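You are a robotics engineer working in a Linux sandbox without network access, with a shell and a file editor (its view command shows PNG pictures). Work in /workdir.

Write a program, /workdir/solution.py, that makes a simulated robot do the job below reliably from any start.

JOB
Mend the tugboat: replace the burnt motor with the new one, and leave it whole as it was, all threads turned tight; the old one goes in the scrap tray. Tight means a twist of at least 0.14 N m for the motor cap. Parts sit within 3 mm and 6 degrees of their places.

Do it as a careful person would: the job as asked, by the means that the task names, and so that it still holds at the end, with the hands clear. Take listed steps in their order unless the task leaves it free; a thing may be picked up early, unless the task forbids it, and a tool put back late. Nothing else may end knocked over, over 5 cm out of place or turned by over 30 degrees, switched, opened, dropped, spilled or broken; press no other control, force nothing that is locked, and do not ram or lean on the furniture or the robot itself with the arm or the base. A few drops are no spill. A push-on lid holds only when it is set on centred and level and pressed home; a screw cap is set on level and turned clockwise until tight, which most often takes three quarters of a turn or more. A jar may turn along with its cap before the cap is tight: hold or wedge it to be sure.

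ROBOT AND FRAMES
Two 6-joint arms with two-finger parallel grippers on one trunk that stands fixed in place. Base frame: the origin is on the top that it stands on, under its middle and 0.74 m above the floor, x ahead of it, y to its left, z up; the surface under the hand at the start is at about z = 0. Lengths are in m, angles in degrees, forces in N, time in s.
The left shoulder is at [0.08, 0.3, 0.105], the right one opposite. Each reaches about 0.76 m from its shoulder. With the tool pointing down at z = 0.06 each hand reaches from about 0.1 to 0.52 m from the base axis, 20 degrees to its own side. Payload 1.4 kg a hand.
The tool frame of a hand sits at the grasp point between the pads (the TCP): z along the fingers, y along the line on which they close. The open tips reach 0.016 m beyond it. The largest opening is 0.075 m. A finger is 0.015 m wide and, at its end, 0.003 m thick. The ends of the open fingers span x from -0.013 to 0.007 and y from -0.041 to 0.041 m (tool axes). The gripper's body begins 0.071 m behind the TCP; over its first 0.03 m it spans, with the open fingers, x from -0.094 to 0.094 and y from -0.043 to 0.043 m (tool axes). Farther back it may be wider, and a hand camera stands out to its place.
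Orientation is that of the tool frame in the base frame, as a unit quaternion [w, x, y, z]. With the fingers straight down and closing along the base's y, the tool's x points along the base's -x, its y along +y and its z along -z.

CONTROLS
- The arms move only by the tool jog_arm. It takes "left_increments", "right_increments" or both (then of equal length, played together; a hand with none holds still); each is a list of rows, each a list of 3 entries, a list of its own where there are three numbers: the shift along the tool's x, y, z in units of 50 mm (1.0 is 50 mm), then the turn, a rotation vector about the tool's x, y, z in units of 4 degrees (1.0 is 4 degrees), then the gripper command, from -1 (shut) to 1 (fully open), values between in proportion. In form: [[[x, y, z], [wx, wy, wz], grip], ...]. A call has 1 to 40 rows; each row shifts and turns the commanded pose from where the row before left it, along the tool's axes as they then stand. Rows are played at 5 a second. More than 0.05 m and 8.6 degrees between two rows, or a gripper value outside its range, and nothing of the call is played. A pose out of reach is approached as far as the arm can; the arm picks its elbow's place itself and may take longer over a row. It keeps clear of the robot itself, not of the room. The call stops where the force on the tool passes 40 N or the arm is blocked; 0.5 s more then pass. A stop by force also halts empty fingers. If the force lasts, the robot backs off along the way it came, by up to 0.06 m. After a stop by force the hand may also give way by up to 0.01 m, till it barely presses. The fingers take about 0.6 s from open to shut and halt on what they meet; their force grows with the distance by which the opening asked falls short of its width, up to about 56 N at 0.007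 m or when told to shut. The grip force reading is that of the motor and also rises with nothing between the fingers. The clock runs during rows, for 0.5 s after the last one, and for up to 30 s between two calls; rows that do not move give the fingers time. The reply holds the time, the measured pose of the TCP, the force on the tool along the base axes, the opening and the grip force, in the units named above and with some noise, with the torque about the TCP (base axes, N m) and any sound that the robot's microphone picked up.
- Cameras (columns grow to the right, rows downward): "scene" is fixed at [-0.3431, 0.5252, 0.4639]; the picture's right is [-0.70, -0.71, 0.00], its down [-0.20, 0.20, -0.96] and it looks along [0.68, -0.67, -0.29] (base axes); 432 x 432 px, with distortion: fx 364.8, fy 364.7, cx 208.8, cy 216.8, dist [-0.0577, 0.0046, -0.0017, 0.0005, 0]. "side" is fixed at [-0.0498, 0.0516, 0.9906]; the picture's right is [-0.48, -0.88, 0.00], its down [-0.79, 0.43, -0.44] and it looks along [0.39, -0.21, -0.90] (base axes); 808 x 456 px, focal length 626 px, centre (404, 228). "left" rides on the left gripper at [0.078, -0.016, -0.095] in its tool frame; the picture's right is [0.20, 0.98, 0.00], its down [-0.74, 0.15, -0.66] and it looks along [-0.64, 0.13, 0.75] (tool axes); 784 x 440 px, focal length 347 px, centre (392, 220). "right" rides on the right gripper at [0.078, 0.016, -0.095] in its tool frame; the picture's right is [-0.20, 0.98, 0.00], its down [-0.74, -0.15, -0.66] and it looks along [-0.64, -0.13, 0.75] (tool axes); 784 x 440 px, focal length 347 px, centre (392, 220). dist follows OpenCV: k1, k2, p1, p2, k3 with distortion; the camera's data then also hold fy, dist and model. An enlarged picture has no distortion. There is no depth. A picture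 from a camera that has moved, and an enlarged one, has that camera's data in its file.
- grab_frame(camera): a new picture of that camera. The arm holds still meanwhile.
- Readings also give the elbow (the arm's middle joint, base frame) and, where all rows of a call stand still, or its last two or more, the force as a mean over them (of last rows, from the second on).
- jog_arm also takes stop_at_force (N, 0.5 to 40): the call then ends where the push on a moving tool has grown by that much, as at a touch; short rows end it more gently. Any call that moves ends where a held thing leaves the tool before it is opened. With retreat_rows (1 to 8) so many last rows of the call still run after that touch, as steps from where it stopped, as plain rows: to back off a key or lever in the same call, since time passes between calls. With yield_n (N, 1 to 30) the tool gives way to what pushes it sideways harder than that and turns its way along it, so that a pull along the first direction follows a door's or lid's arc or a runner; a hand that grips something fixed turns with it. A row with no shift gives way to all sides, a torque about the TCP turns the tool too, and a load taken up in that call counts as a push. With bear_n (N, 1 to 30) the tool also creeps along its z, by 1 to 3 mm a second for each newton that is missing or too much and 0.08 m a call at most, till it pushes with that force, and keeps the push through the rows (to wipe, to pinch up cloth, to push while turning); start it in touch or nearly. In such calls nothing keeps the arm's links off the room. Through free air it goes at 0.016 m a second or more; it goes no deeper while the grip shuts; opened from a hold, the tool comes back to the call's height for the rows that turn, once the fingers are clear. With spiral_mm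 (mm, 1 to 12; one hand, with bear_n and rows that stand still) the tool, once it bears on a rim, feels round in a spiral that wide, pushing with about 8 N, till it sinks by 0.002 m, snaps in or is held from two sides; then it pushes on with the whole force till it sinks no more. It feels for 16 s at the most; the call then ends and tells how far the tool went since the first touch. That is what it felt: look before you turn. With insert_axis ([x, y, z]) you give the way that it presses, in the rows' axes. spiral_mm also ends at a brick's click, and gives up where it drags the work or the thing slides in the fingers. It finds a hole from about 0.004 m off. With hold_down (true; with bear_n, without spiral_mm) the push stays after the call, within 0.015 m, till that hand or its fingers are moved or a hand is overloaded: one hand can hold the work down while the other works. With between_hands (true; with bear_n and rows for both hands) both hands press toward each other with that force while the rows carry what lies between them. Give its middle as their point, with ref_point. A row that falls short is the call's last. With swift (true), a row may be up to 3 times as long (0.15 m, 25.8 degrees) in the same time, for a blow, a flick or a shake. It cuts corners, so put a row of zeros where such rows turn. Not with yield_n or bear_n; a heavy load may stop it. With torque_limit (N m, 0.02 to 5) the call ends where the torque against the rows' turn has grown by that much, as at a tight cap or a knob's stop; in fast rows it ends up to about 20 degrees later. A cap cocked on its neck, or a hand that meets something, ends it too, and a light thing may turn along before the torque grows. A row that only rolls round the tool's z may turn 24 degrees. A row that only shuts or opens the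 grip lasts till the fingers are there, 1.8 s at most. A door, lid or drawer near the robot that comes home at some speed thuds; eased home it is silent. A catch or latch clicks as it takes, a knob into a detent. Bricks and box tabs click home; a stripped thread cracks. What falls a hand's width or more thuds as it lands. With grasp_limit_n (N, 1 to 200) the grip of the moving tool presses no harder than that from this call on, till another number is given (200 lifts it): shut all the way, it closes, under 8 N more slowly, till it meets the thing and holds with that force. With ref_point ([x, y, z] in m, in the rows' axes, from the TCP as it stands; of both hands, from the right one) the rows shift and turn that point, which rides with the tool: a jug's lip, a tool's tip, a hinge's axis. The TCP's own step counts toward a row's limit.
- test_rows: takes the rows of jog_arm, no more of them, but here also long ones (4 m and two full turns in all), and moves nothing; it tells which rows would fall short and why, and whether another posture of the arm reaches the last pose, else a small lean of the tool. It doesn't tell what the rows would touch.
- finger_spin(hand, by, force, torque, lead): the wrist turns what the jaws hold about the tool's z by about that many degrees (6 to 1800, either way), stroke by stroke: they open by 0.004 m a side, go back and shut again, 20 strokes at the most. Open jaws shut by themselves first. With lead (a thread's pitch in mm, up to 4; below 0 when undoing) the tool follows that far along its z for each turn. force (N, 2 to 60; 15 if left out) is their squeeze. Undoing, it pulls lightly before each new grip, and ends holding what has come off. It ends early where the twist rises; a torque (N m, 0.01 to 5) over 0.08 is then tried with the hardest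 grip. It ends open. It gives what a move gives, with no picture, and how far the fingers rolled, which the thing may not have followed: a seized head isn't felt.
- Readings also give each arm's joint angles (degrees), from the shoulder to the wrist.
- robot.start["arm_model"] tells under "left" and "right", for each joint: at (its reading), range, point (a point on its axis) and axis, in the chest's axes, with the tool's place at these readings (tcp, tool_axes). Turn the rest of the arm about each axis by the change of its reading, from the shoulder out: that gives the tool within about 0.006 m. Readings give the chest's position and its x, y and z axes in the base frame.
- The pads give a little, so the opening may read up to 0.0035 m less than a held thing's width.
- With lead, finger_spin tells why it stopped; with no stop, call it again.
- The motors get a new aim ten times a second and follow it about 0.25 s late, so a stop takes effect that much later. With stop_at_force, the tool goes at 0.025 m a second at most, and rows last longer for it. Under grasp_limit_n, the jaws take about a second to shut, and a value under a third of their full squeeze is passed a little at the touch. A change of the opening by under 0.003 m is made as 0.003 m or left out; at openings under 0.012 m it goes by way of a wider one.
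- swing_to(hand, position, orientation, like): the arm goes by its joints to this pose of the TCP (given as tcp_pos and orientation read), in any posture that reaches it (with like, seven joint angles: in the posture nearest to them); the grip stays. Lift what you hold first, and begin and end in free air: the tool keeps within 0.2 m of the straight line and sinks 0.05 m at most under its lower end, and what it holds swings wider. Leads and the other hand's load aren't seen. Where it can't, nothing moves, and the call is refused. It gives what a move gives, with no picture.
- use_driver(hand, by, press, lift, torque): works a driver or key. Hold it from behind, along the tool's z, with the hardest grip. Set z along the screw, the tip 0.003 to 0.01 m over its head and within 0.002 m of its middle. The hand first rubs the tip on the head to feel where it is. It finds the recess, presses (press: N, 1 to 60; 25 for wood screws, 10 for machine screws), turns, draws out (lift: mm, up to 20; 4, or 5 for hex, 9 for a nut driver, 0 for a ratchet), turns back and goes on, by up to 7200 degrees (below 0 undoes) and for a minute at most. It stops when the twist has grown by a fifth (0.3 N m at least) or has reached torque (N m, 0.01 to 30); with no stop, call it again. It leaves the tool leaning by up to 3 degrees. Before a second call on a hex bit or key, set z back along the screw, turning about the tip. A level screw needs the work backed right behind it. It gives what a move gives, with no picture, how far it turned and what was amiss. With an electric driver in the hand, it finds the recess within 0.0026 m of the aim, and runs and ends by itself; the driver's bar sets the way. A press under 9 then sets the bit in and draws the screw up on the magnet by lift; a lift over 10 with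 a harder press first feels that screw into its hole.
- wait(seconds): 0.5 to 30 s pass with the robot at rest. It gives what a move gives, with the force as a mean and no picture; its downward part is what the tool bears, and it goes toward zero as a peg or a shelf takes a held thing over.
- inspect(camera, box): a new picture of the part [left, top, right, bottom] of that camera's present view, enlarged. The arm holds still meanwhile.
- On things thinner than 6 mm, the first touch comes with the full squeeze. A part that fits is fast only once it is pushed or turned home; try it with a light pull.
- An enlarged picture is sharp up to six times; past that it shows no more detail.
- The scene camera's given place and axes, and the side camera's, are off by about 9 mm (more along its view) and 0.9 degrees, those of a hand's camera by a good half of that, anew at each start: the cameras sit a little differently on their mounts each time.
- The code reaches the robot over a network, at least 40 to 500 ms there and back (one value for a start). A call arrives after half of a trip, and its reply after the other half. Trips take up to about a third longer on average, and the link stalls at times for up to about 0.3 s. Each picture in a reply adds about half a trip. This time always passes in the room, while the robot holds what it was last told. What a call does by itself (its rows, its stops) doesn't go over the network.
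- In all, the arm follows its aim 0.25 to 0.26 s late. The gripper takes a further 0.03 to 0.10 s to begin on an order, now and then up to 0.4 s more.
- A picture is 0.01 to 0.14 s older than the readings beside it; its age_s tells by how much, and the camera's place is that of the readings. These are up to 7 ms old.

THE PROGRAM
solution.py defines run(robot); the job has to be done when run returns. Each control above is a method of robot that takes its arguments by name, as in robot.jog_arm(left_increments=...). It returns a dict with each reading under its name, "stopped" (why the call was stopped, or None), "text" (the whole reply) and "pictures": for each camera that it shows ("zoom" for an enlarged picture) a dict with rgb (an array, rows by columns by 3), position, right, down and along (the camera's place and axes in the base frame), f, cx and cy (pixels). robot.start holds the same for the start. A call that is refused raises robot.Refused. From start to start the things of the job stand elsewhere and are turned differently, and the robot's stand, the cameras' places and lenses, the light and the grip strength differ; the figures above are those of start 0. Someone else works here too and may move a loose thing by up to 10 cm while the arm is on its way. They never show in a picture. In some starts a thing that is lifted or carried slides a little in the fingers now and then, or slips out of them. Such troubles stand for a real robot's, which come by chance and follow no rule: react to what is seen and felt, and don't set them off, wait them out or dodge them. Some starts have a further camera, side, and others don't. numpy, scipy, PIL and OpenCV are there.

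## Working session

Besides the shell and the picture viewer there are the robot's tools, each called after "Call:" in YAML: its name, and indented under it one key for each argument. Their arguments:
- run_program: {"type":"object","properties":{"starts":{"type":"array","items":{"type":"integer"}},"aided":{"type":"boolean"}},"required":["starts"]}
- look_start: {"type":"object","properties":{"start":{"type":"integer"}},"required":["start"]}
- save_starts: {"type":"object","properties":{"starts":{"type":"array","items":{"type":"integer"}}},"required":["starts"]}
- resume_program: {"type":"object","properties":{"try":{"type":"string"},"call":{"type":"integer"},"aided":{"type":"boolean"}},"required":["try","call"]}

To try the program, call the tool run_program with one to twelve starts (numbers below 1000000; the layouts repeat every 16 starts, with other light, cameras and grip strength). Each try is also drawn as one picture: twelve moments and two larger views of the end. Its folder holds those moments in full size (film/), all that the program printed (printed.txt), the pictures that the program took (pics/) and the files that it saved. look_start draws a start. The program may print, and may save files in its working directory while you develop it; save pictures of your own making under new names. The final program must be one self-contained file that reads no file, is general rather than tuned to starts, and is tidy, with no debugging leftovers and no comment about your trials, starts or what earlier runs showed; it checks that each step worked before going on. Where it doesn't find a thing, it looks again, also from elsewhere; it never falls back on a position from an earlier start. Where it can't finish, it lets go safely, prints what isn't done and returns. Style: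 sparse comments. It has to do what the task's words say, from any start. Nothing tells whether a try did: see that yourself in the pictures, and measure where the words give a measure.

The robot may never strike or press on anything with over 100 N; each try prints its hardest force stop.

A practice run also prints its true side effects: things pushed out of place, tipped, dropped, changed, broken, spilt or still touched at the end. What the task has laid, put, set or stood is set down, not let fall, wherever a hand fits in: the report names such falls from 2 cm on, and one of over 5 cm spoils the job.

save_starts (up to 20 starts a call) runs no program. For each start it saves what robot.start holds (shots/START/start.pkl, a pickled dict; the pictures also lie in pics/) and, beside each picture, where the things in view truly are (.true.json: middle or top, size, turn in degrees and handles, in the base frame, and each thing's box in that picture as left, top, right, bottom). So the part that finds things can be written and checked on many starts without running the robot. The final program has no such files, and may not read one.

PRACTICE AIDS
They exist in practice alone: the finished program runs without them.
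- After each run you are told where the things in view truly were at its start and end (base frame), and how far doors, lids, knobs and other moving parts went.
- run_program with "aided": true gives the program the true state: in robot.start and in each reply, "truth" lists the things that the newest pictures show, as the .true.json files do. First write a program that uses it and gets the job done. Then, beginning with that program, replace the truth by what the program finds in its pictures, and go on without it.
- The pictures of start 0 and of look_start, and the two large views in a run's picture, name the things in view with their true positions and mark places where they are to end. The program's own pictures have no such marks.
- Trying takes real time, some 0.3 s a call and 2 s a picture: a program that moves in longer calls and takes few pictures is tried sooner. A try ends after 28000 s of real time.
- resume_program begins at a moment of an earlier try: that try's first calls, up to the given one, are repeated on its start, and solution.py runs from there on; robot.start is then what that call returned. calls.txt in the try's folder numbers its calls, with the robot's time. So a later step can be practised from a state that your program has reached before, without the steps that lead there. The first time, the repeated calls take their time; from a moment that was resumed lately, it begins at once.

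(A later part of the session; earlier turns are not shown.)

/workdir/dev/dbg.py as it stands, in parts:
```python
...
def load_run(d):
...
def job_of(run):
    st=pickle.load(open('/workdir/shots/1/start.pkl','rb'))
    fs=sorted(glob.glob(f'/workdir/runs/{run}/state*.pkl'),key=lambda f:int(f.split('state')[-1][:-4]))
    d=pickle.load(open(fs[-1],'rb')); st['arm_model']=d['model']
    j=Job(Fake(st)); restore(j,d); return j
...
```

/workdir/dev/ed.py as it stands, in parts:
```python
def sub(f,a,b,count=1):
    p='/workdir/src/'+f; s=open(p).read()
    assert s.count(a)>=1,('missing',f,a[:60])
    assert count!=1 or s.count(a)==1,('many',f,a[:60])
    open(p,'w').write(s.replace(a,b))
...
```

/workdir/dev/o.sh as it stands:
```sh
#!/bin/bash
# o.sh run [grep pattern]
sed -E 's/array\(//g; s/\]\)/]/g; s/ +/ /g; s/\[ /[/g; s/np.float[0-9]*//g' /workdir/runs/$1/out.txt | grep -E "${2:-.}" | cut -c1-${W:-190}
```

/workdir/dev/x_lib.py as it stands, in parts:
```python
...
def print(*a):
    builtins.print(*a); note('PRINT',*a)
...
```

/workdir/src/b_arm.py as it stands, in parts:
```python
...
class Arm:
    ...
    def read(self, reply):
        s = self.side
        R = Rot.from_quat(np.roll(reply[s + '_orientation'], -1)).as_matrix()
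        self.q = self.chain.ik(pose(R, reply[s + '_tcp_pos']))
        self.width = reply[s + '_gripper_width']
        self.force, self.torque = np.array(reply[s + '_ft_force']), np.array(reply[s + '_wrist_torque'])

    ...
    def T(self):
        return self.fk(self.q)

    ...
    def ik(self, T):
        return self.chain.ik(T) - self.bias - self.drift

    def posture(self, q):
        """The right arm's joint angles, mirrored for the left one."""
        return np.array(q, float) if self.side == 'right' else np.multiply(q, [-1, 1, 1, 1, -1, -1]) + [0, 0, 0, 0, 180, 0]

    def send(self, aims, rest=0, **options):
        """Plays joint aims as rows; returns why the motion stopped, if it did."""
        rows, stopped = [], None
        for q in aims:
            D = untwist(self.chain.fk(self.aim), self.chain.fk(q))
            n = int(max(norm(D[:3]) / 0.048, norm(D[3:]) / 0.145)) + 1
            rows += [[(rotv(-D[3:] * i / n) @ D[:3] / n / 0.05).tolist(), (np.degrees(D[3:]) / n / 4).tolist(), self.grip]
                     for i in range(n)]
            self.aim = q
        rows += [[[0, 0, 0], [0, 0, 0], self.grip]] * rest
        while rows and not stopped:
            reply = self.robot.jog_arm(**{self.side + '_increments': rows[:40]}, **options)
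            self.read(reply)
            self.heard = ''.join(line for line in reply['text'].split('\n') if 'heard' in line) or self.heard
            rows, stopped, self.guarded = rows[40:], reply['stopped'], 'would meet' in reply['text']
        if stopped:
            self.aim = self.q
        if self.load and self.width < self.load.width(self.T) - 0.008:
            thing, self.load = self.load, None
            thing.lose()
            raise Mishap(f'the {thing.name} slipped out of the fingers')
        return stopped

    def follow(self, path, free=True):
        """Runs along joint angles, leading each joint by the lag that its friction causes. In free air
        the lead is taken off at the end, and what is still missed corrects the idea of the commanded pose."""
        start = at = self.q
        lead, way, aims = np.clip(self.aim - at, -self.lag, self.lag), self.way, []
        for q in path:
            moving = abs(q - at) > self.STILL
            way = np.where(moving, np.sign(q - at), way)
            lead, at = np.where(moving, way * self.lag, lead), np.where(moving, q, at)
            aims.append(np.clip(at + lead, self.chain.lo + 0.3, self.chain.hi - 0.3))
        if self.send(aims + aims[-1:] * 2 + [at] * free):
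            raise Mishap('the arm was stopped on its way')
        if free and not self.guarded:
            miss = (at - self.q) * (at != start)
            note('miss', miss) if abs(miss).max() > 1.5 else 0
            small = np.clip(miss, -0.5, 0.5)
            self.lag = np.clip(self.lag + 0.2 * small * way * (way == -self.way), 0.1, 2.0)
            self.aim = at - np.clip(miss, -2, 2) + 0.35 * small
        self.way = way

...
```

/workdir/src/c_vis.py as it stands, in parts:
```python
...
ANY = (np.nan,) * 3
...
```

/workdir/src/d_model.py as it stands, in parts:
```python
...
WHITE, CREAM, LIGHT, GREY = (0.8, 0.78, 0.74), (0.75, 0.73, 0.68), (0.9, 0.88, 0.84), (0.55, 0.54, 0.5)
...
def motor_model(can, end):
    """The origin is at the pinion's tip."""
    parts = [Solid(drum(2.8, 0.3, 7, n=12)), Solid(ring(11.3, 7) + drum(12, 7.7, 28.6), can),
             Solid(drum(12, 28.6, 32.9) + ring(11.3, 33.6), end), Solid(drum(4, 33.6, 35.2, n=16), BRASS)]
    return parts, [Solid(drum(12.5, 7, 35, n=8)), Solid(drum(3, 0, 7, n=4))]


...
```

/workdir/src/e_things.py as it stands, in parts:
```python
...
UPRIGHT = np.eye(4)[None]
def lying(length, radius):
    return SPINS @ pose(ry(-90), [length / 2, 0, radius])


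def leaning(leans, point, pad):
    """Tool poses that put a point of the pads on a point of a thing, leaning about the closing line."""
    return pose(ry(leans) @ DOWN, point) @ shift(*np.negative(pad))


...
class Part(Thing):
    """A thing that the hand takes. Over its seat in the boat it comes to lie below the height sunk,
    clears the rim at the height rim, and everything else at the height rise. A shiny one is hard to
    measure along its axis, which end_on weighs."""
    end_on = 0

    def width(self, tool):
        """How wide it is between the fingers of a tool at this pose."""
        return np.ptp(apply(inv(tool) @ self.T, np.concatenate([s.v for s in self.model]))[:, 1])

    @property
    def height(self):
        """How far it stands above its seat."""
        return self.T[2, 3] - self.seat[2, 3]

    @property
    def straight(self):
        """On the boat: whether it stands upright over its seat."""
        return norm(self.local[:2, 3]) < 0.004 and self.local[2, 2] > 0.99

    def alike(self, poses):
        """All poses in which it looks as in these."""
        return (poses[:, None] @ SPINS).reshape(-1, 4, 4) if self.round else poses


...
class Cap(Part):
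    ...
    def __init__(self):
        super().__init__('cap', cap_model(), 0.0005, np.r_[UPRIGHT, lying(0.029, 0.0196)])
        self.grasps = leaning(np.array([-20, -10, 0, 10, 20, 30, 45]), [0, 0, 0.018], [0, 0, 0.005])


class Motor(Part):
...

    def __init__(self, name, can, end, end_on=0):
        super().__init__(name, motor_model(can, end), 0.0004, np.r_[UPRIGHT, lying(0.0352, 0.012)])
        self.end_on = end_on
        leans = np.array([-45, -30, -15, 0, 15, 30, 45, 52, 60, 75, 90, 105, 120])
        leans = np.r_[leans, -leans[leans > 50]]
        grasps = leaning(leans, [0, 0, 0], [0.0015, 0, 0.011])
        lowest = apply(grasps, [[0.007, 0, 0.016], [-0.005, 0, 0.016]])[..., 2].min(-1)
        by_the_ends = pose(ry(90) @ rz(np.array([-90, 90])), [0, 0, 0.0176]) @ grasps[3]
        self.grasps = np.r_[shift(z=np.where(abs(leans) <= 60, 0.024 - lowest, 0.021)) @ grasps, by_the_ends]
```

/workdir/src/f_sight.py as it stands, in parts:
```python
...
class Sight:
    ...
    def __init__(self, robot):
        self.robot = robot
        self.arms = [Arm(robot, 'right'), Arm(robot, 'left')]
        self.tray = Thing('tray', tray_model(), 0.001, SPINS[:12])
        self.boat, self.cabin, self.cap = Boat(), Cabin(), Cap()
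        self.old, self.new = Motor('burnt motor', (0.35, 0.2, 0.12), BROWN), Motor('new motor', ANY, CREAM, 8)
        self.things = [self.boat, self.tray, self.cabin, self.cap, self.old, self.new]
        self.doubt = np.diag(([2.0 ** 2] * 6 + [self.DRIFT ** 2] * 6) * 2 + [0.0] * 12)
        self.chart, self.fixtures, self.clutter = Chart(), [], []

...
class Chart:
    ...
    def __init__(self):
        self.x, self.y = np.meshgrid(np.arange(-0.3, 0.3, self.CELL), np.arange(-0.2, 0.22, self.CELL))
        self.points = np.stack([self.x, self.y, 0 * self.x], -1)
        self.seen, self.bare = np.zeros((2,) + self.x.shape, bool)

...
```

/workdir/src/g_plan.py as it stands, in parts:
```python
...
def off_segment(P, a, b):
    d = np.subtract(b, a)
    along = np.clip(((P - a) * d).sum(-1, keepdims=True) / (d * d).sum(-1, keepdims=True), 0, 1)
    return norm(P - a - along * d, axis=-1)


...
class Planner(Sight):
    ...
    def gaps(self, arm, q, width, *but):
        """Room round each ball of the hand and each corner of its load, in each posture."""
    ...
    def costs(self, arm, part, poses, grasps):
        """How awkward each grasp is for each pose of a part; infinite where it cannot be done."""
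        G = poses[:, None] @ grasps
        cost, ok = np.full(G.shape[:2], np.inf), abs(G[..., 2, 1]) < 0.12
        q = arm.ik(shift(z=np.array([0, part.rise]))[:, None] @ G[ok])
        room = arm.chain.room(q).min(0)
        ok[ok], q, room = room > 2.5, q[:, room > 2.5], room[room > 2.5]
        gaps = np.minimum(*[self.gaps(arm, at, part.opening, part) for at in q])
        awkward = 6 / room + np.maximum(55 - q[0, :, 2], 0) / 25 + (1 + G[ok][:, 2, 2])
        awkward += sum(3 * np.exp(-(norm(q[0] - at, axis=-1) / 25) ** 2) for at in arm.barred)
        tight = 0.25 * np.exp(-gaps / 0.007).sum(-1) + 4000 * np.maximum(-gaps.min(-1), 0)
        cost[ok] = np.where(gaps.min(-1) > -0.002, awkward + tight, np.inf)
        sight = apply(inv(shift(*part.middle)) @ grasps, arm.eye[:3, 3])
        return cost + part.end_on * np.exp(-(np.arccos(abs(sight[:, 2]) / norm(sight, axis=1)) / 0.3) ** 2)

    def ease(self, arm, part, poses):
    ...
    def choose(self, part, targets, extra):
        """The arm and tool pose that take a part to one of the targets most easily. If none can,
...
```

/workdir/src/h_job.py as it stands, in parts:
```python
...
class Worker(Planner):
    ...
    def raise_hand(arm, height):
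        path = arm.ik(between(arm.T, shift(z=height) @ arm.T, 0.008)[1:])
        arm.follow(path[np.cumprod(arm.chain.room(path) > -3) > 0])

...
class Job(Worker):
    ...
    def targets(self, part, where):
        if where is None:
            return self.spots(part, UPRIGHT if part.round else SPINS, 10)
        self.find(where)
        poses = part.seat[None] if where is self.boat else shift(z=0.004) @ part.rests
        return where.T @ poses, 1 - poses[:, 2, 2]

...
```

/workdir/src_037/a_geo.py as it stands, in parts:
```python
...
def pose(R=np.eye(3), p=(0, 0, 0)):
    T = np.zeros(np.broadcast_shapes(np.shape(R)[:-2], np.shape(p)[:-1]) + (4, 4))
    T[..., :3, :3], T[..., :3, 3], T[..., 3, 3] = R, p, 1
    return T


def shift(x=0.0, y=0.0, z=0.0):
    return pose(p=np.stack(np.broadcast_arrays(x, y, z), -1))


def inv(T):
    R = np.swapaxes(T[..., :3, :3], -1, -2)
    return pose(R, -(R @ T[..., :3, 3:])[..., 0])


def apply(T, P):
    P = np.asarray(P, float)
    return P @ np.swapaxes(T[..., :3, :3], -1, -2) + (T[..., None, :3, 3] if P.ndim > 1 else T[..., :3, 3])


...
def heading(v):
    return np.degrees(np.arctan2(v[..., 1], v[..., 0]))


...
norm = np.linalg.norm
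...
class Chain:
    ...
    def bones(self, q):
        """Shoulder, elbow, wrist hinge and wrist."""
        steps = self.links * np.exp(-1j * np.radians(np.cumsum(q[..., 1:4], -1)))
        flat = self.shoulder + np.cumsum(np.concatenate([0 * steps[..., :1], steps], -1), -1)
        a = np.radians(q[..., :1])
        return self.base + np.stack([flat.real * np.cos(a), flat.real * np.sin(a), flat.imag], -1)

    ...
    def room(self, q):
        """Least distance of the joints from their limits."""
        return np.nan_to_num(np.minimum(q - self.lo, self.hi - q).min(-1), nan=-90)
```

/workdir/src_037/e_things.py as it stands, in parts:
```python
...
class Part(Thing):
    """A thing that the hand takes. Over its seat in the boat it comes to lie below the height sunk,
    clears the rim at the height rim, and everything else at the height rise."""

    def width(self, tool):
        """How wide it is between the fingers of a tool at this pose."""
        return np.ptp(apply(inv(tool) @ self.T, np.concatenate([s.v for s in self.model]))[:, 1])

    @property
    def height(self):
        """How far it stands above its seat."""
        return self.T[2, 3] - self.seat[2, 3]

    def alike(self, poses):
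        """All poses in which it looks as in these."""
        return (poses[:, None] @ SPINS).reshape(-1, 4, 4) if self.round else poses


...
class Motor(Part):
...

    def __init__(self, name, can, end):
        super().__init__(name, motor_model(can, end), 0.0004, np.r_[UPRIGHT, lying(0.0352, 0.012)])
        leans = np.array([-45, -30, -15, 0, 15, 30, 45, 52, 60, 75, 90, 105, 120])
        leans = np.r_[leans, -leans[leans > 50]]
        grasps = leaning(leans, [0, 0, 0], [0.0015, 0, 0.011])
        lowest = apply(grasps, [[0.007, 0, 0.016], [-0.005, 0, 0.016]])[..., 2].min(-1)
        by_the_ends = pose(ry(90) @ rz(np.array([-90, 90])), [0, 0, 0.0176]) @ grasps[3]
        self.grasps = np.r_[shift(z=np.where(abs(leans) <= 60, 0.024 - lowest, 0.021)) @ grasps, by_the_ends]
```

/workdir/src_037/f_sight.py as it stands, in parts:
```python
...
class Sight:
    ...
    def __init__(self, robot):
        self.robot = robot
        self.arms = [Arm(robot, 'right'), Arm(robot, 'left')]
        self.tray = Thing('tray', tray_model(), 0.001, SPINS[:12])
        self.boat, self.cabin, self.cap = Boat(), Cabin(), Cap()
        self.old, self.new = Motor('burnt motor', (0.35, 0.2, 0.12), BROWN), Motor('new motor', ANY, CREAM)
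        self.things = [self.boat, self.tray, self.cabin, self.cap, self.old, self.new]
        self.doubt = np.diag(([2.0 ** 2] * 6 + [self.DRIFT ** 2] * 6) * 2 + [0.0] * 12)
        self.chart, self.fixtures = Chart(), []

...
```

Call:
run_program:
  starts: [5,15,22,10]
  aided: true

```text
start 5: the program ran to its end; ended at 1214 s after 658 calls; force stops 0; side effects: none; picture: runs/039_start5/film.png
truly, at the start (base frame, m): new motor middle [0.116, 0.103, 0.018], turned 30.0 degrees; boat cabin middle [0.347, 0.04, 0.08], turned -90.0 degrees; scrap tray top [0.277, -0.145, 0.004], turned -90.0 degrees; push pin middle [0.407, 0.431, 0.017], turned -90.0 degrees; drive link middle [0.374, 0.432, 0.017], turned -90.0 degrees; link stand middle [0.387, 0.458, 0.009], turned -90.0 degrees; drive motor middle [0.294, 0.43, 0.008], turned -94.0 degrees; push pin middle [0.407, 0.485, 0.017], turned -90.0 degrees; leaflet middle [0.536, 0.119, 0.133], turned -81.0 degrees; drive link middle [0.374, 0.486, 0.017], turned -90.0 degrees; scrap tray middle [0.277, -0.145, 0.011], turned -90.0 degrees; motor stand middle [0.227, 0.2, 0.006], turned -90.0 degrees; drive cover middle [0.217, 0.39, 0.006], turned -87.0 degrees; drive motor middle [0.294, 0.49, 0.008], turned -84.0 degrees; drive cover middle [0.217, 0.48, 0.006], turned -94.0 degrees; leaflet middle [0.581, 0.63, 0.133], turned -90.0 degrees
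truly, at the end (base frame, m): new motor middle [0.347, 0.04, 0.063], turned 31.0 degrees; motor cap middle [0.347, 0.04, 0.071], turned -97.0 degrees; boat cabin middle [0.347, 0.04, 0.08], turned -90.0 degrees; burnt motor middle [0.275, -0.15, 0.016], turned -151.0 degrees; scrap tray top [0.279, -0.144, 0.004], turned -90.0 degrees; drive cover middle [0.217, 0.39, 0.006], turned -87.0 degrees; motor stand middle [0.227, 0.2, 0.006], turned -90.0 degrees; drive motor middle [0.294, 0.43, 0.008], turned -94.0 degrees; scrap tray middle [0.279, -0.144, 0.011], turned -90.0 degrees; drive cover middle [0.217, 0.48, 0.006], turned -94.0 degrees; drive link middle [0.374, 0.432, 0.017], turned -90.0 degrees; drive motor middle [0.294, 0.49, 0.008], turned -84.0 degrees; drive link middle [0.374, 0.486, 0.017], turned -90.0 degrees; link stand middle [0.387, 0.458, 0.009], turned -90.0 degrees; leaflet middle [0.536, 0.119, 0.133], turned -81.0 degrees
Trying again: the cabin slipped out of the fingers.
Trying again: the cap slipped out of the fingers.
Trying again: the arm was stopped on its way.
Trying again: the arm was stopped on its way.
Trying again: the burnt motor slipped out of the fingers.
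Trying again: the burnt motor slipped out of the fingers.
Trying again: the new motor slipped out of the fingers.
Trying again: the cap slipped out of the fingers.
Trying again: the cabin slipped out of the fingers.
The tugboat is mended.

start 15: the program ran to its end; ended at 1119 s after 682 calls; force stops 0; side effects: none; picture: runs/039_start15/film.png
truly, at the start (base frame, m): new motor middle [0.281, 0.055, 0.018], turned -50.0 degrees; boat cabin middle [0.397, 0.09, 0.08], turned -90.0 degrees; scrap tray top [0.327, -0.095, 0.004], turned -90.0 degrees; motor stand middle [0.277, 0.25, 0.006], turned -90.0 degrees; drive link middle [0.424, 0.482, 0.017], turned -90.0 degrees; push pin middle [0.457, 0.481, 0.017], turned -90.0 degrees; drive motor middle [0.344, 0.48, 0.008], turned -94.0 degrees; drive cover middle [0.267, 0.44, 0.006], turned -87.0 degrees; scrap tray middle [0.327, -0.095, 0.011], turned -90.0 degrees; link stand middle [0.437, 0.508, 0.009], turned -90.0 degrees; drive link middle [0.424, 0.536, 0.017], turned -90.0 degrees; push pin middle [0.457, 0.535, 0.017], turned -90.0 degrees; drive motor middle [0.344, 0.54, 0.008], turned -84.0 degrees; drive cover middle [0.267, 0.53, 0.006], turned -94.0 degrees; leaflet middle [0.615, -0.048, 0.133], turned -91.0 degrees; leaflet middle [0.631, 0.68, 0.133], turned -90.0 degrees
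truly, at the end (base frame, m): new motor middle [0.397, 0.09, 0.063], turned -77.0 degrees; boat cabin middle [0.397, 0.09, 0.08], turned -90.0 degrees; burnt motor middle [0.331, -0.093, 0.022], turned -163.0 degrees; scrap tray top [0.327, -0.095, 0.004], turned -90.0 degrees; motor stand middle [0.277, 0.25, 0.006], turned -90.0 degrees; drive cover middle [0.267, 0.44, 0.006], turned -87.0 degrees; drive motor middle [0.344, 0.48, 0.008], turned -94.0 degrees; drive cover middle [0.267, 0.53, 0.006], turned -94.0 degrees; scrap tray middle [0.327, -0.095, 0.011], turned -90.0 degrees; drive link middle [0.424, 0.482, 0.017], turned -90.0 degrees; drive motor middle [0.344, 0.54, 0.008], turned -84.0 degrees; link stand middle [0.437, 0.508, 0.009], turned -90.0 degrees; drive link middle [0.424, 0.536, 0.017], turned -90.0 degrees
Trying again: the cabin slipped out of the fingers.
Trying again: the cap slipped out of the fingers.
Trying again: the arm was stopped on its way.
Trying again: the burnt motor slipped out of the fingers.
Trying again: the burnt motor slipped out of the fingers.
Trying again: the new motor slipped out of the fingers.
Trying again: the new motor is not where it was.
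Trying again: the cap slipped out of the fingers.
Trying again: the cabin slipped out of the fingers.
The tugboat is mended.

start 22: the program ran to its end; ended at 514 s after 285 calls; force stops 0; side effects: none; picture: runs/039_start22/film.png
truly, at the start (base frame, m): new motor middle [0.307, 0.181, 0.018], turned 24.0 degrees; boat cabin middle [0.297, -0.01, 0.08], turned -90.0 degrees; scrap tray top [0.227, -0.195, 0.004], turned -90.0 degrees; push pin middle [0.357, 0.381, 0.017], turned -90.0 degrees; drive link middle [0.324, 0.382, 0.017], turned -90.0 degrees; scrap tray middle [0.227, -0.195, 0.011], turned -90.0 degrees; link stand middle [0.337, 0.408, 0.009], turned -90.0 degrees; push pin middle [0.357, 0.435, 0.017], turned -90.0 degrees; drive link middle [0.324, 0.436, 0.017], turned -90.0 degrees; drive motor middle [0.244, 0.38, 0.008], turned -94.0 degrees; leaflet middle [0.482, -0.136, 0.133], turned -100.0 degrees; drive cover middle [0.167, 0.34, 0.006], turned -87.0 degrees; motor stand middle [0.177, 0.15, 0.006], turned -90.0 degrees; drive cover middle [0.167, 0.43, 0.006], turned -94.0 degrees; leaflet middle [0.531, 0.58, 0.133], turned -90.0 degrees
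truly, at the end (base frame, m): new motor middle [0.297, -0.01, 0.063], turned 22.0 degrees; motor cap middle [0.172, -0.085, 0.02], turned 95.0 degrees; boat cabin middle [0.172, 0.049, 0.036], turned -90.0 degrees; burnt motor middle [0.218, -0.197, 0.016], turned 178.0 degrees; scrap tray top [0.227, -0.195, 0.004], turned -90.0 degrees; drive cover middle [0.167, 0.34, 0.006], turned -87.0 degrees; drive motor middle [0.244, 0.38, 0.008], turned -94.0 degrees; scrap tray middle [0.227, -0.195, 0.011], turned -90.0 degrees; drive link middle [0.324, 0.382, 0.017], turned -90.0 degrees; drive cover middle [0.167, 0.43, 0.006], turned -94.0 degrees; push pin middle [0.357, 0.381, 0.017], turned -90.0 degrees; motor stand middle [0.177, 0.15, 0.006], turned -90.0 degrees; link stand middle [0.337, 0.408, 0.009], turned -90.0 degrees; leaflet middle [0.482, -0.136, 0.133], turned -100.0 degrees; leaflet middle [0.531, 0.58, 0.133], turned -90.0 degrees
Trying again: the cabin slipped out of the fingers.
Trying again: the cap slipped out of the fingers.
Trying again: the burnt motor slipped out of the fingers.
Trying again: something is in the way.
Trying again: the new motor slipped out of the fingers.
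Trying again: no grasp was found for the cap.
Trying again: no grasp was found for the cap.
Trying again: no grasp was found for the cap.
Trying again: no grasp was found for the cap.
Trying again: no grasp was found for the cap.
Trying again: no grasp was found for the cap.
Trying again: no grasp was found for the cap.
Trying again: no grasp was found for the cap.
Trying again: no grasp was found for the cap.
Trying again: no grasp was found for the cap.
Stopped: the cap gave too much trouble. Not done: screw the cap on tight; put the cabin back.

start 10: the program ran to its end; ended at 547 s after 305 calls; force stops 0; side effects: tug burnt was dropped, not set down; picture: runs/039_start10/film.png
truly, at the start (base frame, m): new motor middle [0.355, 0.186, 0.012], turned 174.0 degrees; boat cabin middle [0.347, 0.04, 0.08], turned -90.0 degrees; scrap tray top [0.277, -0.145, 0.004], turned -90.0 degrees; push pin middle [0.407, 0.431, 0.017], turned -90.0 degrees; drive link middle [0.374, 0.432, 0.017], turned -90.0 degrees; link stand middle [0.387, 0.458, 0.009], turned -90.0 degrees; leaflet middle [0.53, 0.133, 0.133], turned -90.0 degrees; drive motor middle [0.294, 0.43, 0.008], turned -94.0 degrees; push pin middle [0.407, 0.485, 0.017], turned -90.0 degrees; drive link middle [0.374, 0.486, 0.017], turned -90.0 degrees; scrap tray middle [0.277, -0.145, 0.011], turned -90.0 degrees; motor stand middle [0.227, 0.2, 0.006], turned -90.0 degrees; drive cover middle [0.217, 0.39, 0.006], turned -87.0 degrees; drive motor middle [0.294, 0.49, 0.008], turned -84.0 degrees; drive cover middle [0.217, 0.48, 0.006], turned -94.0 degrees; leaflet middle [0.581, 0.63, 0.133], turned -90.0 degrees
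truly, at the end (base frame, m): new motor middle [0.355, 0.186, 0.012], turned 174.0 degrees; motor cap middle [0.209, -0.038, 0.015], turned -35.0 degrees; boat cabin middle [0.394, -0.152, 0.036], turned -151.0 degrees; burnt motor middle [0.42, -0.001, 0.012], turned 2.0 degrees; scrap tray top [0.277, -0.145, 0.004], turned -90.0 degrees; drive cover middle [0.217, 0.39, 0.006], turned -87.0 degrees; motor stand middle [0.227, 0.2, 0.006], turned -90.0 degrees; drive motor middle [0.294, 0.43, 0.008], turned -94.0 degrees; scrap tray middle [0.277, -0.145, 0.011], turned -90.0 degrees; drive cover middle [0.217, 0.48, 0.006], turned -94.0 degrees; drive link middle [0.374, 0.432, 0.017], turned -90.0 degrees; drive motor middle [0.294, 0.49, 0.008], turned -84.0 degrees; link stand middle [0.387, 0.458, 0.009], turned -90.0 degrees; leaflet middle [0.53, 0.133, 0.133], turned -90.0 degrees
Trying again: the cabin slipped out of the fingers.
Trying again: the cap slipped out of the fingers.
Trying again: the arm was stopped on its way.
Trying again: the burnt motor slipped out of the fingers.
Trying again: no grasp was found for the burnt motor.
Trying again: no grasp was found for the burnt motor.
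Trying again: no grasp was found for the burnt motor.
Trying again: no grasp was found for the burnt motor.
Trying again: no grasp was found for the burnt motor.
Trying again: no grasp was found for the burnt motor.
Trying again: no grasp was found for the burnt motor.
Trying again: no grasp was found for the burnt motor.
Trying again: no grasp was found for the burnt motor.
Stopped: the burnt motor gave too much trouble. Not done: put the burnt motor in the tray; put the new motor in; screw the cap on tight; put the cabin back.
```

```bash
cd /workdir; W=180 dev/o.sh 039_start22 | awk -F'[][]' '$2>=196 && $2<=262' | grep -v "see boat\|look\|search\|real" | head -50; echo; W=200 dev/o.sh 039_start5 "robot:|stroked|pulled|PRINT" | awk -F'[][]' '$2>=130 && $2<=230' | head -20
```

```text
[197] set burnt motor [-0.16 1.73 -0.9 -0.88 6.82 9.29] [-0.6 -0.5 10.7] TRUE 197 [0.225, -0.196, 0.017] 95 [0.0, 0.034]
[200] see burnt motor 0.78 155 [-1.2 8.3 -2.3 42.5 2. 0.4]
[200] STEP put the new motor in
[200] choose new motor right 2 1 1.3 0.5 1
[202] robot: right hand out of reach, approached as far as the arm can: row 24 (row 24: the arm would meet the other arm; short by 0.008 m and 1.0 degrees)
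[203] see new motor 0.8 210 [-0.6 -1.9 0.5 0.5 -2.6 0.1]
[204] miss [1.39 2.69 -3.35 0.67 -0.01 4.71]
[204] PRINT Trying again: something is in the way.
[206] miss [0. 1.71 -1.3 0.29 0. 0. ]
[206] choose new motor right 6 1 1.3 0.6 1
[208] miss [0.2 -0.94 1.85 -2.41 -0.26 2.26]
[209] see new motor 0.81 207 [2.5 -0.4 0.2 3.3 0.7 1.9]
[211] see new motor 0.77 192 [-2.2 1.2 0.4 1.5 -0.3 3.5]
[211] steer new motor [-1.25 4.54 9.3 ] 1.6
[213] see new motor 0.76 191 [0.1 0.2 0.5 2.2 -0. 1.2]
[213] steer new motor [1.24 1.44 6.87] 0.9
[215] see new motor 0.78 194 [0.4 -0.2 0.5 -1.9 0.3 1. ]
[215] steer new motor [1.78 2.13 8.95] 1.0
[217] see new motor 0.68 172 [-0.2 0.4 -0.5 2.1 4.7 0.7]
[217] steer new motor [-1.13 -0.38 -3.03] 0.3
[219] see new motor 0.67 170 [-0. -0.1 0. -2.3 -1.6 1.2]
[219] steer new motor [-1. -0.89 -3.69] 0.4
[221] see new motor 0.66 166 [-0.9 0.2 -0.1 1.8 4.1 0.7]
[221] steer new motor [-1.31 -0.61 -4.61] 0.5
[223] see new motor 0.71 179 [0.8 -0.3 -0.1 0.4 2.1 0.5]
[223] steer new motor [0.69 -1.68 -2.29] 0.6
[225] see new motor 0.68 171 [-0.6 0.2 -0.3 -2. -3.1 1.6]
[225] steer new motor [-0.16 -0.81 -3.2 ] 0.5
[226] clasp new motor 0.0226 0.024 TRUE 226 [0.307, 0.181, 0.018] 0 [0.0, 0.035]
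[227] DROP ('new motor', False)
[229] PRINT Trying again: the new motor slipped out of the fingers.
[232] miss [-1.88 0.24 -0.47 -0.2 -1.24 -1.4 ]
[235] try new motor 0.98 241
[235] see new motor 0.98 241 [0.1 0.1 -0.4 13.1 -1. 0.3]
[235] FOUND new motor ([319.76, 183.28, 17.3 ], 1.0, False) TRUE (235, [0.307, 0.18, 0.018], 0)
[235] choose new motor left 20 1 1.0 0.3 1
[238] see new motor 0.85 215 [0.5 -0.5 0.6 4.8 2.2 2.6]
[240] see new motor 0.83 207 [0.5 0.4 0.1 -1.8 -0.6 2.4]
[240] steer new motor [-0.13 0.53 -0.62] 0.6
[242] see new motor 0.81 203 [-0.2 -0.1 -0.1 -0.5 -0.8 1.7]
[242] steer new motor [-0.17 -0.63 -1.31] 0.3
[243] clasp new motor 0.0228 0.024 TRUE 243 [0.308, 0.18, 0.018] 0 [0.0, 0.035]
[245] measure new motor 0.73 153 [-0.1 -0. 1.7 2.6 -2.1 -2.7] TRUE 245 [0.307, 0.181, 0.047] 1 [0.03, 0.065]
[245] target new motor 0.9 [307.94 -10.55 45.38]
[248] measure new motor 0.72 153 [-0. -0. 0. -2. 2.4 -7.3] TRUE 248 [0.296, -0.009, 0.094] 1 [0.076, 0.111]
[251] measure new motor 0.77 163 [0.2 -0.1 -0.3 -3.7 3. -8.9] TRUE 251 [0.298, -0.011, 0.086] 0 [0.069, 0.104]
[251] steer new motor [-0.34 -0.18 2.17] 0.5
[254] measure new motor 0.83 170 [0.1 -0.1 -0.1 -5.4 0.3 -6.9] TRUE 254 [0.299, -0.011, 0.078] 1 [0.061, 0.096]
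[254] steer new motor [-0.8 -0.41 1.46] 0.7
[257] measure new motor 0.8 139 [-0.4 0. 0.5 -3. -3.4 -0.9] TRUE 257 [0.297, -0.011, 0.075] 1 [0.058, 0.093]

[137] stroked 1 490 3.9 [-0.16 0.01 -0.09] [-6.5 7.5 -0.8] [0.6 -0.2 -1.4] TRUE 137 [0.347, 0.04, 0.075] 0 [0.06, 0.089]
[138] pulled 1.5555425126734108 [-6.2 9.6 -11.9]
[149] stroked 1 490 4.7 [-0.15 0.19 -0.07] [-6.5 7.8 0.2] [1.5 -0.7 -2. ] TRUE 149 [0.347, 0.04, 0.076] 0 [0.061, 0.09]
[150] pulled 1.580222277356963 [-5.2 7.7 -10.1]
[161] stroked 1 490 5.7 [-0.15 -0.05 -0.07] [-6.8 8.6 -3.6] [0.1 0.4 -2.8] TRUE 161 [0.347, 0.041, 0.079] 0 [0.065, 0.094]
[162] pulled 10.08163379040264 [-6.5 7.7 -3.9]
[165] PRINT Trying again: the cap slipped out of the fingers.
[167] robot: left hand out of reach, approached as far as the arm can: row 6 (row 6: joint 4 at its end (1 is at the shoulder); short by 0.007 m and 1.0 degrees)
[189] robot: stopped in row 22 (left hand): the held thing left the tool; the commanded pose is now the measured one
[189] PRINT Trying again: the arm was stopped on its way.
[210] robot: stopped in row 20 (right hand): the held thing left the tool; the commanded pose is now the measured one
[210] PRINT Trying again: the arm was stopped on its way.
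```

View /workdir/runs/039_start22/film.png

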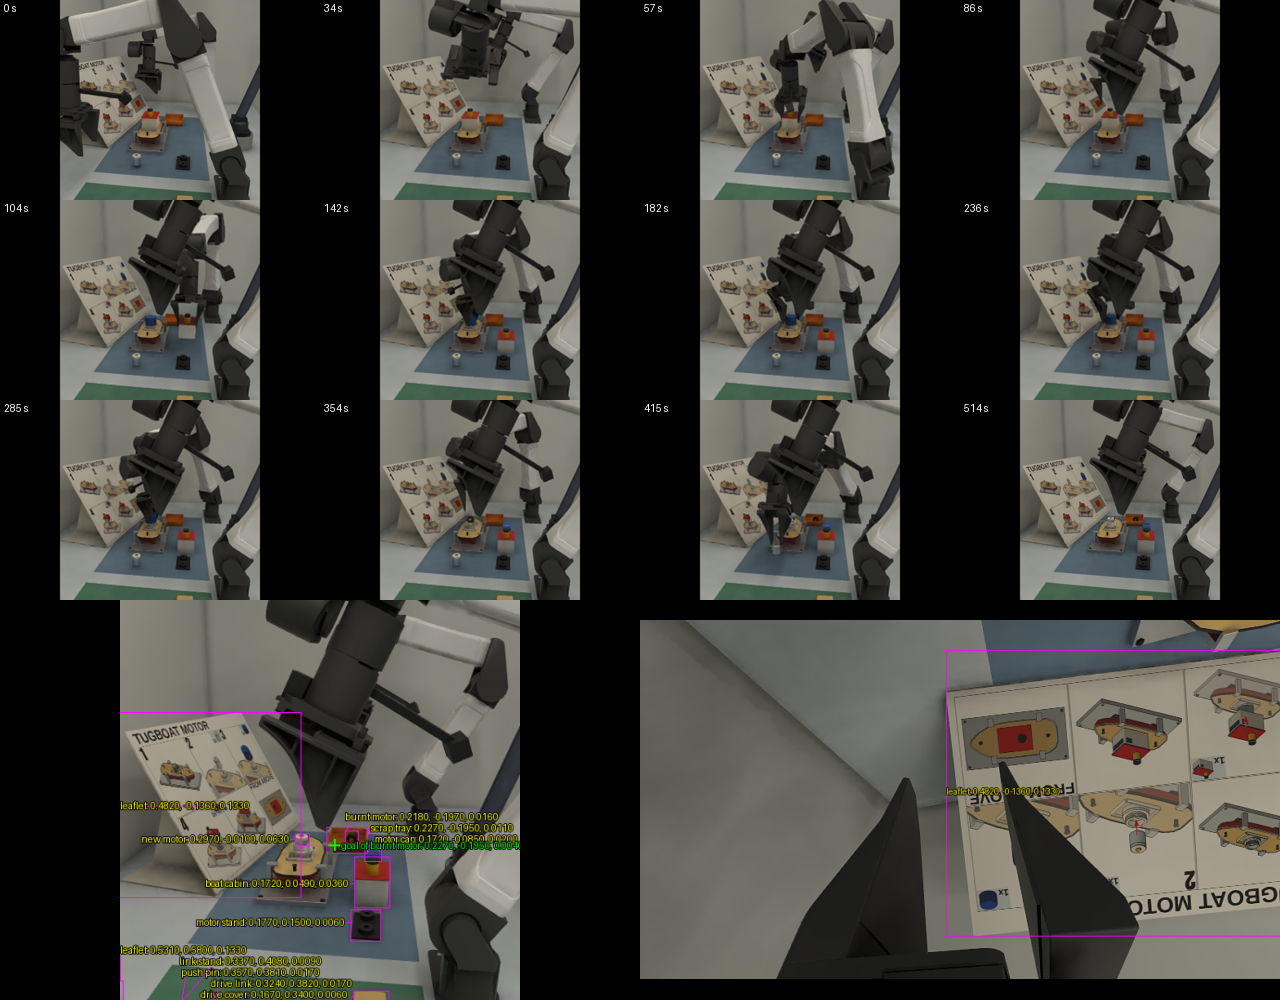

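```bash
cd /workdir; W=200 dev/o.sh 039_start22 "choose|target|stroke |set |robot:|miss|PRINT|STEP" | head -48; W=200 dev/o.sh 039_start10 "leaflet|FOUND"
```

```text
[0] STEP find the boat, the tray and the new motor
[16] STEP take the cabin off
[16] choose cabin left 0 0 0.9 0.6 120
[31] robot: heard: pop
[33] PRINT Trying again: the cabin slipped out of the fingers.
[38] choose cabin right 0 6 1.2 0.9 120
[55] target cabin 0.5 [181.4 51.01 0. ]
[60] set cabin [-0.37 1.1 0.16 0.72 3.6 -1.63] [0.6 0.6 6.1] TRUE 60 [0.172, 0.049, 0.036] 1 [0.0, 0.073]
[63] STEP take the cap off
[63] stroke 3.8 right -20.0 [40 235]
[147] PRINT Trying again: the cap slipped out of the fingers.
[149] robot: right hand out of reach, approached as far as the arm can: row 6 (row 6: joint 4 at its end (1 is at the shoulder); short by 0.008 m and 2.0 degrees)
[149] miss [-0. 0.36 -0.66 4.21 -0. 0. ]
[153] STEP put the burnt motor in the tray
[153] choose burnt motor right 9 2 1.4 1.1 25
[171] PRINT Trying again: the burnt motor slipped out of the fingers.
[179] choose burnt motor right 0 17 2.7 0.8 25
[192] target burnt motor 2.2 [235.9 -213.02 16.23]
[197] set burnt motor [-0.16 1.73 -0.9 -0.88 6.82 9.29] [-0.6 -0.5 10.7] TRUE 197 [0.225, -0.196, 0.017] 95 [0.0, 0.034]
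[200] STEP put the new motor in
[200] choose new motor right 2 1 1.3 0.5 1
[202] robot: right hand out of reach, approached as far as the arm can: row 24 (row 24: the arm would meet the other arm; short by 0.008 m and 1.0 degrees)
[204] miss [1.39 2.69 -3.35 0.67 -0.01 4.71]
[204] PRINT Trying again: something is in the way.
[206] miss [0. 1.71 -1.3 0.29 0. 0. ]
[206] choose new motor right 6 1 1.3 0.6 1
[208] miss [0.2 -0.94 1.85 -2.41 -0.26 2.26]
[229] PRINT Trying again: the new motor slipped out of the fingers.
[232] miss [-1.88 0.24 -0.47 -0.2 -1.24 -1.4 ]
[235] choose new motor left 20 1 1.0 0.3 1
[245] target new motor 0.9 [307.94 -10.55 45.38]
[264] STEP screw the cap on tight
[264] PRINT Trying again: no grasp was found for the cap.
[266] PRINT Trying again: no grasp was found for the cap.
[268] PRINT Trying again: no grasp was found for the cap.
[270] PRINT Trying again: no grasp was found for the cap.
[272] PRINT Trying again: no grasp was found for the cap.
[274] robot: left hand out of reach, approached as far as the arm can: row 7 (row 7: joint 4 at its end (1 is at the shoulder); short by 0.008 m and 2.0 degrees)
[274] miss [-0. -0.01 -0.44 4. 0. 0. ]
[274] PRINT Trying again: no grasp was found for the cap.
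[276] miss [-0. 0.7 -1.45 3.01 -0. -0. ]
[276] PRINT Trying again: no grasp was found for the cap.
[278] PRINT Trying again: no grasp was found for the cap.
[280] PRINT Trying again: no grasp was found for the cap.
[282] PRINT Trying again: no grasp was found for the cap.
[284] PRINT Stopped: the cap gave too much trouble. Not done: screw the cap on tight; put the cabin back.
[31] leaflet [0. 87.] [-0.4 0.13]
[60] FOUND cabin ([350.65, 36.55, 78.32], 1.0, True) TRUE (60, [0.347, 0.04, 0.081], 0)
[199] FOUND cap ([349.75, 39.6 , 78.56], 5.0, True) TRUE (199, [0.347, 0.04, 0.077], 0)
[286] FOUND burnt motor ([427.74, -8.09, 10.76], 90.0, False) TRUE (286, [0.42, -0.001, 0.012], 90)
```

```bash
cd /workdir; python3 - <<'E'
exec(open('/workdir/dev/dbg.py').read())
log,pics=load_run('039_start22'); j=job_of('039_start22'); arm=j.arms[0]
def T_of(r): return pose(Rot.from_quat(np.roll(r['right_orientation'],-1)).as_matrix(),r['right_tcp_pos'])
for l in log:
    if 200<=l['n']<=216 and l['name']=='jog_arm':
        r=l['r']; rows=l['kw'].get('right_increments')
        extra=[x for x in r['text'].split('\n') if not x.startswith(('left_','right_','chest','time','right joints','left joints'))]
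        print(l['n'],len(rows),arm.chain.ik(T_of(r)).round(1),r['right_ft_force'],r['left_joint angles'] if 'left_joint angles' in r else '',' | '.join(extra)[:400])
for l in log:
    if 200<=l['n']<=216 and l['state']: a=l['state']['arms'][0]; print(l['n'],a['q'],a['aim'],a['lag'])
print([k for k in r])
E
```

```text
201 3 [ 35.9 -14.  131.4  57.2  81.7 -55.3] [-1.4, -0.5, -1.0] [0.5, -30.0, 0.0, 105.0, 82.2, 89.8, 0.6] 
202 28 [ 64.2  46.6  47.9  61.1 105.3  23.9] [-4.9, -11.6, -3.5] [0.5, -30.0, 0.0, 105.0, 82.2, 89.9, 0.6] right hand out of reach, approached as far as the arm can: row 24 (row 24: the arm would meet the other arm; short by 0.008 m and 1.0 degrees)
204 8 [ 64.4  46.6  53.   55.7 106.7  24.5] [-3.1, -6.9, -3.2] [0.5, -30.0, 0.0, 105.0, 82.2, 89.9, 0.6] 
205 3 [ 64.3  46.4  53.7  55.5 106.7  22.7] [2.5, 7.2, 1.5] [0.5, -30.0, 0.0, 105.0, 82.2, 89.9, 0.6] 
206 8 [ 64.3  46.7  43.7  64.6 106.6  20.9] [-2.3, -4.1, -1.3] [0.5, -30.0, 0.0, 105.0, 82.2, 89.9, 0.6] 
207 3 [ 64.2  46.7  43.7  64.6 106.6  19. ] [-1.4, -3.8, -0.5] [0.5, -30.0, 0.0, 105.0, 82.2, 89.9, 0.6] 
208 11 [ 60.   48.8  47.9  58.4  75.5 -31.5] [-4.8, -6.4, -2.8] [0.5, -30.0, 0.0, 105.0, 82.2, 89.9, 0.6] 
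210 6 [ 59.8  48.7  52.7  53.8  74.6 -30.8] [1.1, 2.3, 0.1] [0.5, -30.0, 0.0, 105.0, 82.2, 89.9, 0.6] 
212 7 [ 60.1  48.1  53.3  52.9  74.9 -29.5] [3.4, 2.9, 0.7] [0.5, -30.0, 0.0, 105.0, 82.2, 89.9, 0.6] 
214 7 [ 60.2  48.   53.7  52.8  75.1 -29.5] [0.7, -0.1, -2.6] [0.5, -30.0, 0.0, 105.0, 82.2, 89.9, 0.6] 
216 6 [ 59.9  47.4  57.5  48.3  74.5 -29.8] [-2.4, -5.3, -3.1] [0.5, -30.0, 0.0, 105.0, 82.2, 89.9, 0.6] 
200 [ 35.99 -14.06 131.31  57.28  81.73 -55.33] [ 36.14 -13.89 131.24  57.34  81.82 -55.21] [0.56 0.92 0.98 1.39 1.3  0.85]
203 [ 64.18  46.65  47.76  61.19 105.31  23.91] [ 65.82  50.8   43.94  60.57 106.63  29.25] [0.56 0.92 0.98 1.39 1.3  0.85]
209 [ 60.02  48.8   47.78  58.52  75.53 -31.45] [ 60.09  48.63  47.95  57.94  75.44 -31.02] [0.52 0.92 1.08 1.55 1.35 0.75]
211 [ 59.77  48.69  52.53  53.9   74.63 -30.75] [ 59.81  48.51  52.64  53.73  74.73 -30.58] [0.54 0.92 1.08 1.55 1.41 0.85]
213 [ 60.14  48.11  53.13  53.03  74.89 -29.49] [ 60.14  47.94  53.08  53.02  74.9  -29.48] [0.54 0.92 1.08 1.55 1.41 0.85]
215 [ 60.18  48.05  53.55  52.84  75.08 -29.52] [ 60.15  47.87  53.38  52.86  75.   -29.53] [0.54 0.92 1.08 1.55 1.41 0.85]
['stopped', 'text', 'time', 'left_tcp_pos', 'left_orientation', 'left_ft_force', 'left_wrist_torque', 'left_gripper_width', 'left_grip_force', 'left_joint angles', 'left_elbow', 'right_tcp_pos', 'right_orientation', 'right_ft_force', 'right_wrist_torque', 'right_gripper_width', 'right_grip_force', 'right_joint angles', 'right_elbow', "right joints allow a turn about the tool's z of", 'chest position', 'chest axes', 'truth', 'pictures']
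```

```bash
cd /workdir; python3 - <<'E'
exec(open('dev/ed.py').read())
sub('b_arm.py','''        if stopped:
            self.aim = self.q
''','''            if stopped or 'out of reach' in reply['text'] and not rows:
                self.aim = self.q
''')
sub('b_arm.py',"""        if free and not self.guarded:
            miss""","""        if free and self.aim is at:
            miss""")
sub('g_plan.py','''        sight = apply(inv(shift(*part.middle)) @ grasps, arm.eye[:3, 3])
        return cost + part.end_on * np.exp(-(np.arccos(abs(sight[:, 2]) / norm(sight, axis=1)) / 0.3) ** 2)
''','''        return cost + part.drawbacks(grasps, arm.eye)
''')
sub('g_plan.py','awkward = 6 / room + np.maximum(55 - q[0, :, 2], 0) / 25 + (1 + G[ok][:, 2, 2])',
 'awkward = 6 / room + np.maximum(55 - q[0, :, 2], 0) / 25 + np.maximum(abs(q[0, :, 0]) - 50, 0) / 15 + 1 + G[ok][:, 2, 2]')
sub('e_things.py','''    clears the rim at the height rim, and everything else at the height rise. A shiny one is hard to
    measure along its axis, which end_on weighs."""
    end_on = 0
''','''    clears the rim at the height rim, and everything else at the height rise."""

    def drawbacks(self, grasps, eye):
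        return 0
''')
sub('e_things.py','''        self.grasps = leaning(np.array([-20, -10, 0, 10, 20, 30, 45]), [0, 0, 0.018], [0, 0, 0.005])
''','''        flat = np.array([52, 60, 75, 90, 105, 120])
        self.grasps = leaning(np.r_[-20, -10, 0, 10, 20, 30, 45, -45, flat, -flat], [0, 0, 0.018], [0, 0, 0.005])

    def drawbacks(self, grasps, eye):
        """The flat grasps are meant for a cap that lies on its side."""
        return 2.0 * (abs(heading(-grasps[:, 2, 2::-2] * [1, -1]) - 12) > 45)
''')
sub('e_things.py','''    def __init__(self, name, can, end, end_on=0):
        super().__init__(name, motor_model(can, end), 0.0004, np.r_[UPRIGHT, lying(0.0352, 0.012)])
        self.end_on = end_on
''','''    def __init__(self, name, can, end):
        super().__init__(name, motor_model(can, end), 0.0004, np.r_[UPRIGHT, lying(0.0352, 0.012)])
        self.shiny = can is ANY
''')
sub('e_things.py','''@ grasps, by_the_ends]
''','''@ grasps, by_the_ends]

    def drawbacks(self, grasps, eye):
        """A shiny motor is hard to measure when it is seen along its axis."""
        sight = apply(grasps, eye[:3, 3]) - self.middle
        return 8 * self.shiny * np.exp(-(np.arccos(abs(sight[:, 2]) / norm(sight, axis=1)) / 0.3) ** 2)
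''')
sub('f_sight.py',"Motor('new motor', ANY, CREAM, 8)","Motor('new motor', ANY, CREAM)")
sub('h_job.py','''np.cumprod(arm.chain.room(path) > -3)''','''np.cumprod(arm.chain.room(path) > -1)''')
E
python3 - <<'E'
exec(open('/workdir/dev/dbg.py').read())
j=job_of('039_start22'); print(j.cap.drawbacks(j.cap.grasps,None)); print(heading(-j.cap.grasps[:, 2, 2::-2] * [1, -1]))
print(j.new.drawbacks(j.new.grasps,j.arms[0].eye))
arm=j.arms[0]; o=j.arms[1]; o.q=o.posture(j.PARK); j.busy=arm
for q in ([64.2,46.6,47.9,61.1,105.3,23.9],[65.8,50.8,43.9,60.6,106.6,29.3],[64.4,46.6,53.,55.7,106.7,24.5],[64.3,46.7,43.7,64.6,106.6,20.9],[60.,48.8,47.9,58.4,75.5,-31.5]):
    q=np.array([q]); g=j.gaps(arm,q,0.042,j.new)[0]; 
    limbs=[o.chain.base,*o.chain.bones(o.q),o.T[:3,3]]; b=arm.chain.bones(q)[0]
    fore=np.linspace(b[1],b[2],12); 
    print(g.min().round(3),g.argmin(),len(g),'forearm to idle hand',off_segment(fore,limbs[-2],limbs[-1]).min().round(3),'wrist',b[2:].round(3).tolist())
print(np.round(limbs,3))
j.busy=None
j.choose(j.cap,*j.targets(j.cap,j.boat))
E
```

```text
[0. 0. 0. 0. 0. 0. 0. 2. 0. 2. 2. 2. 2. 2. 2. 2. 2. 2. 2. 2.]
[ -20.  -10.    0.   10.   20.   30.   45.  -45.   52.   60.   75.   90.  105.  120.  -52.  -60.  -75.  -90. -105. -120.]
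[0.   0.   0.   0.13 1.71 5.78 5.57 3.6  1.57 0.06 0.   0.   0.   0.   0.   0.   0.   0.04 0.96 0.   0.  ]
0.038 67 69 forearm to idle hand 0.193 wrist [[0.261, 0.115, 0.327], [0.274, 0.142, 0.26]]
0.034 67 69 forearm to idle hand 0.174 wrist [[0.254, 0.132, 0.312], [0.267, 0.16, 0.245]]
0.017 67 69 forearm to idle hand 0.189 wrist [[0.26, 0.118, 0.305], [0.274, 0.146, 0.238]]
0.05 0 69 forearm to idle hand 0.196 wrist [[0.258, 0.112, 0.345], [0.272, 0.141, 0.277]]
0.029 67 69 forearm to idle hand 0.211 wrist [[0.295, 0.106, 0.31], [0.31, 0.133, 0.243]]
[[ 0.06  0.3   0.  ]
 [ 0.08  0.3   0.1 ]
 [-0.05  0.3   0.33]
 [ 0.17  0.3   0.46]
 [ 0.2   0.3   0.39]
 [ 0.23  0.3   0.22]]
choose cap right 12 17 12.9 3.6 250
```

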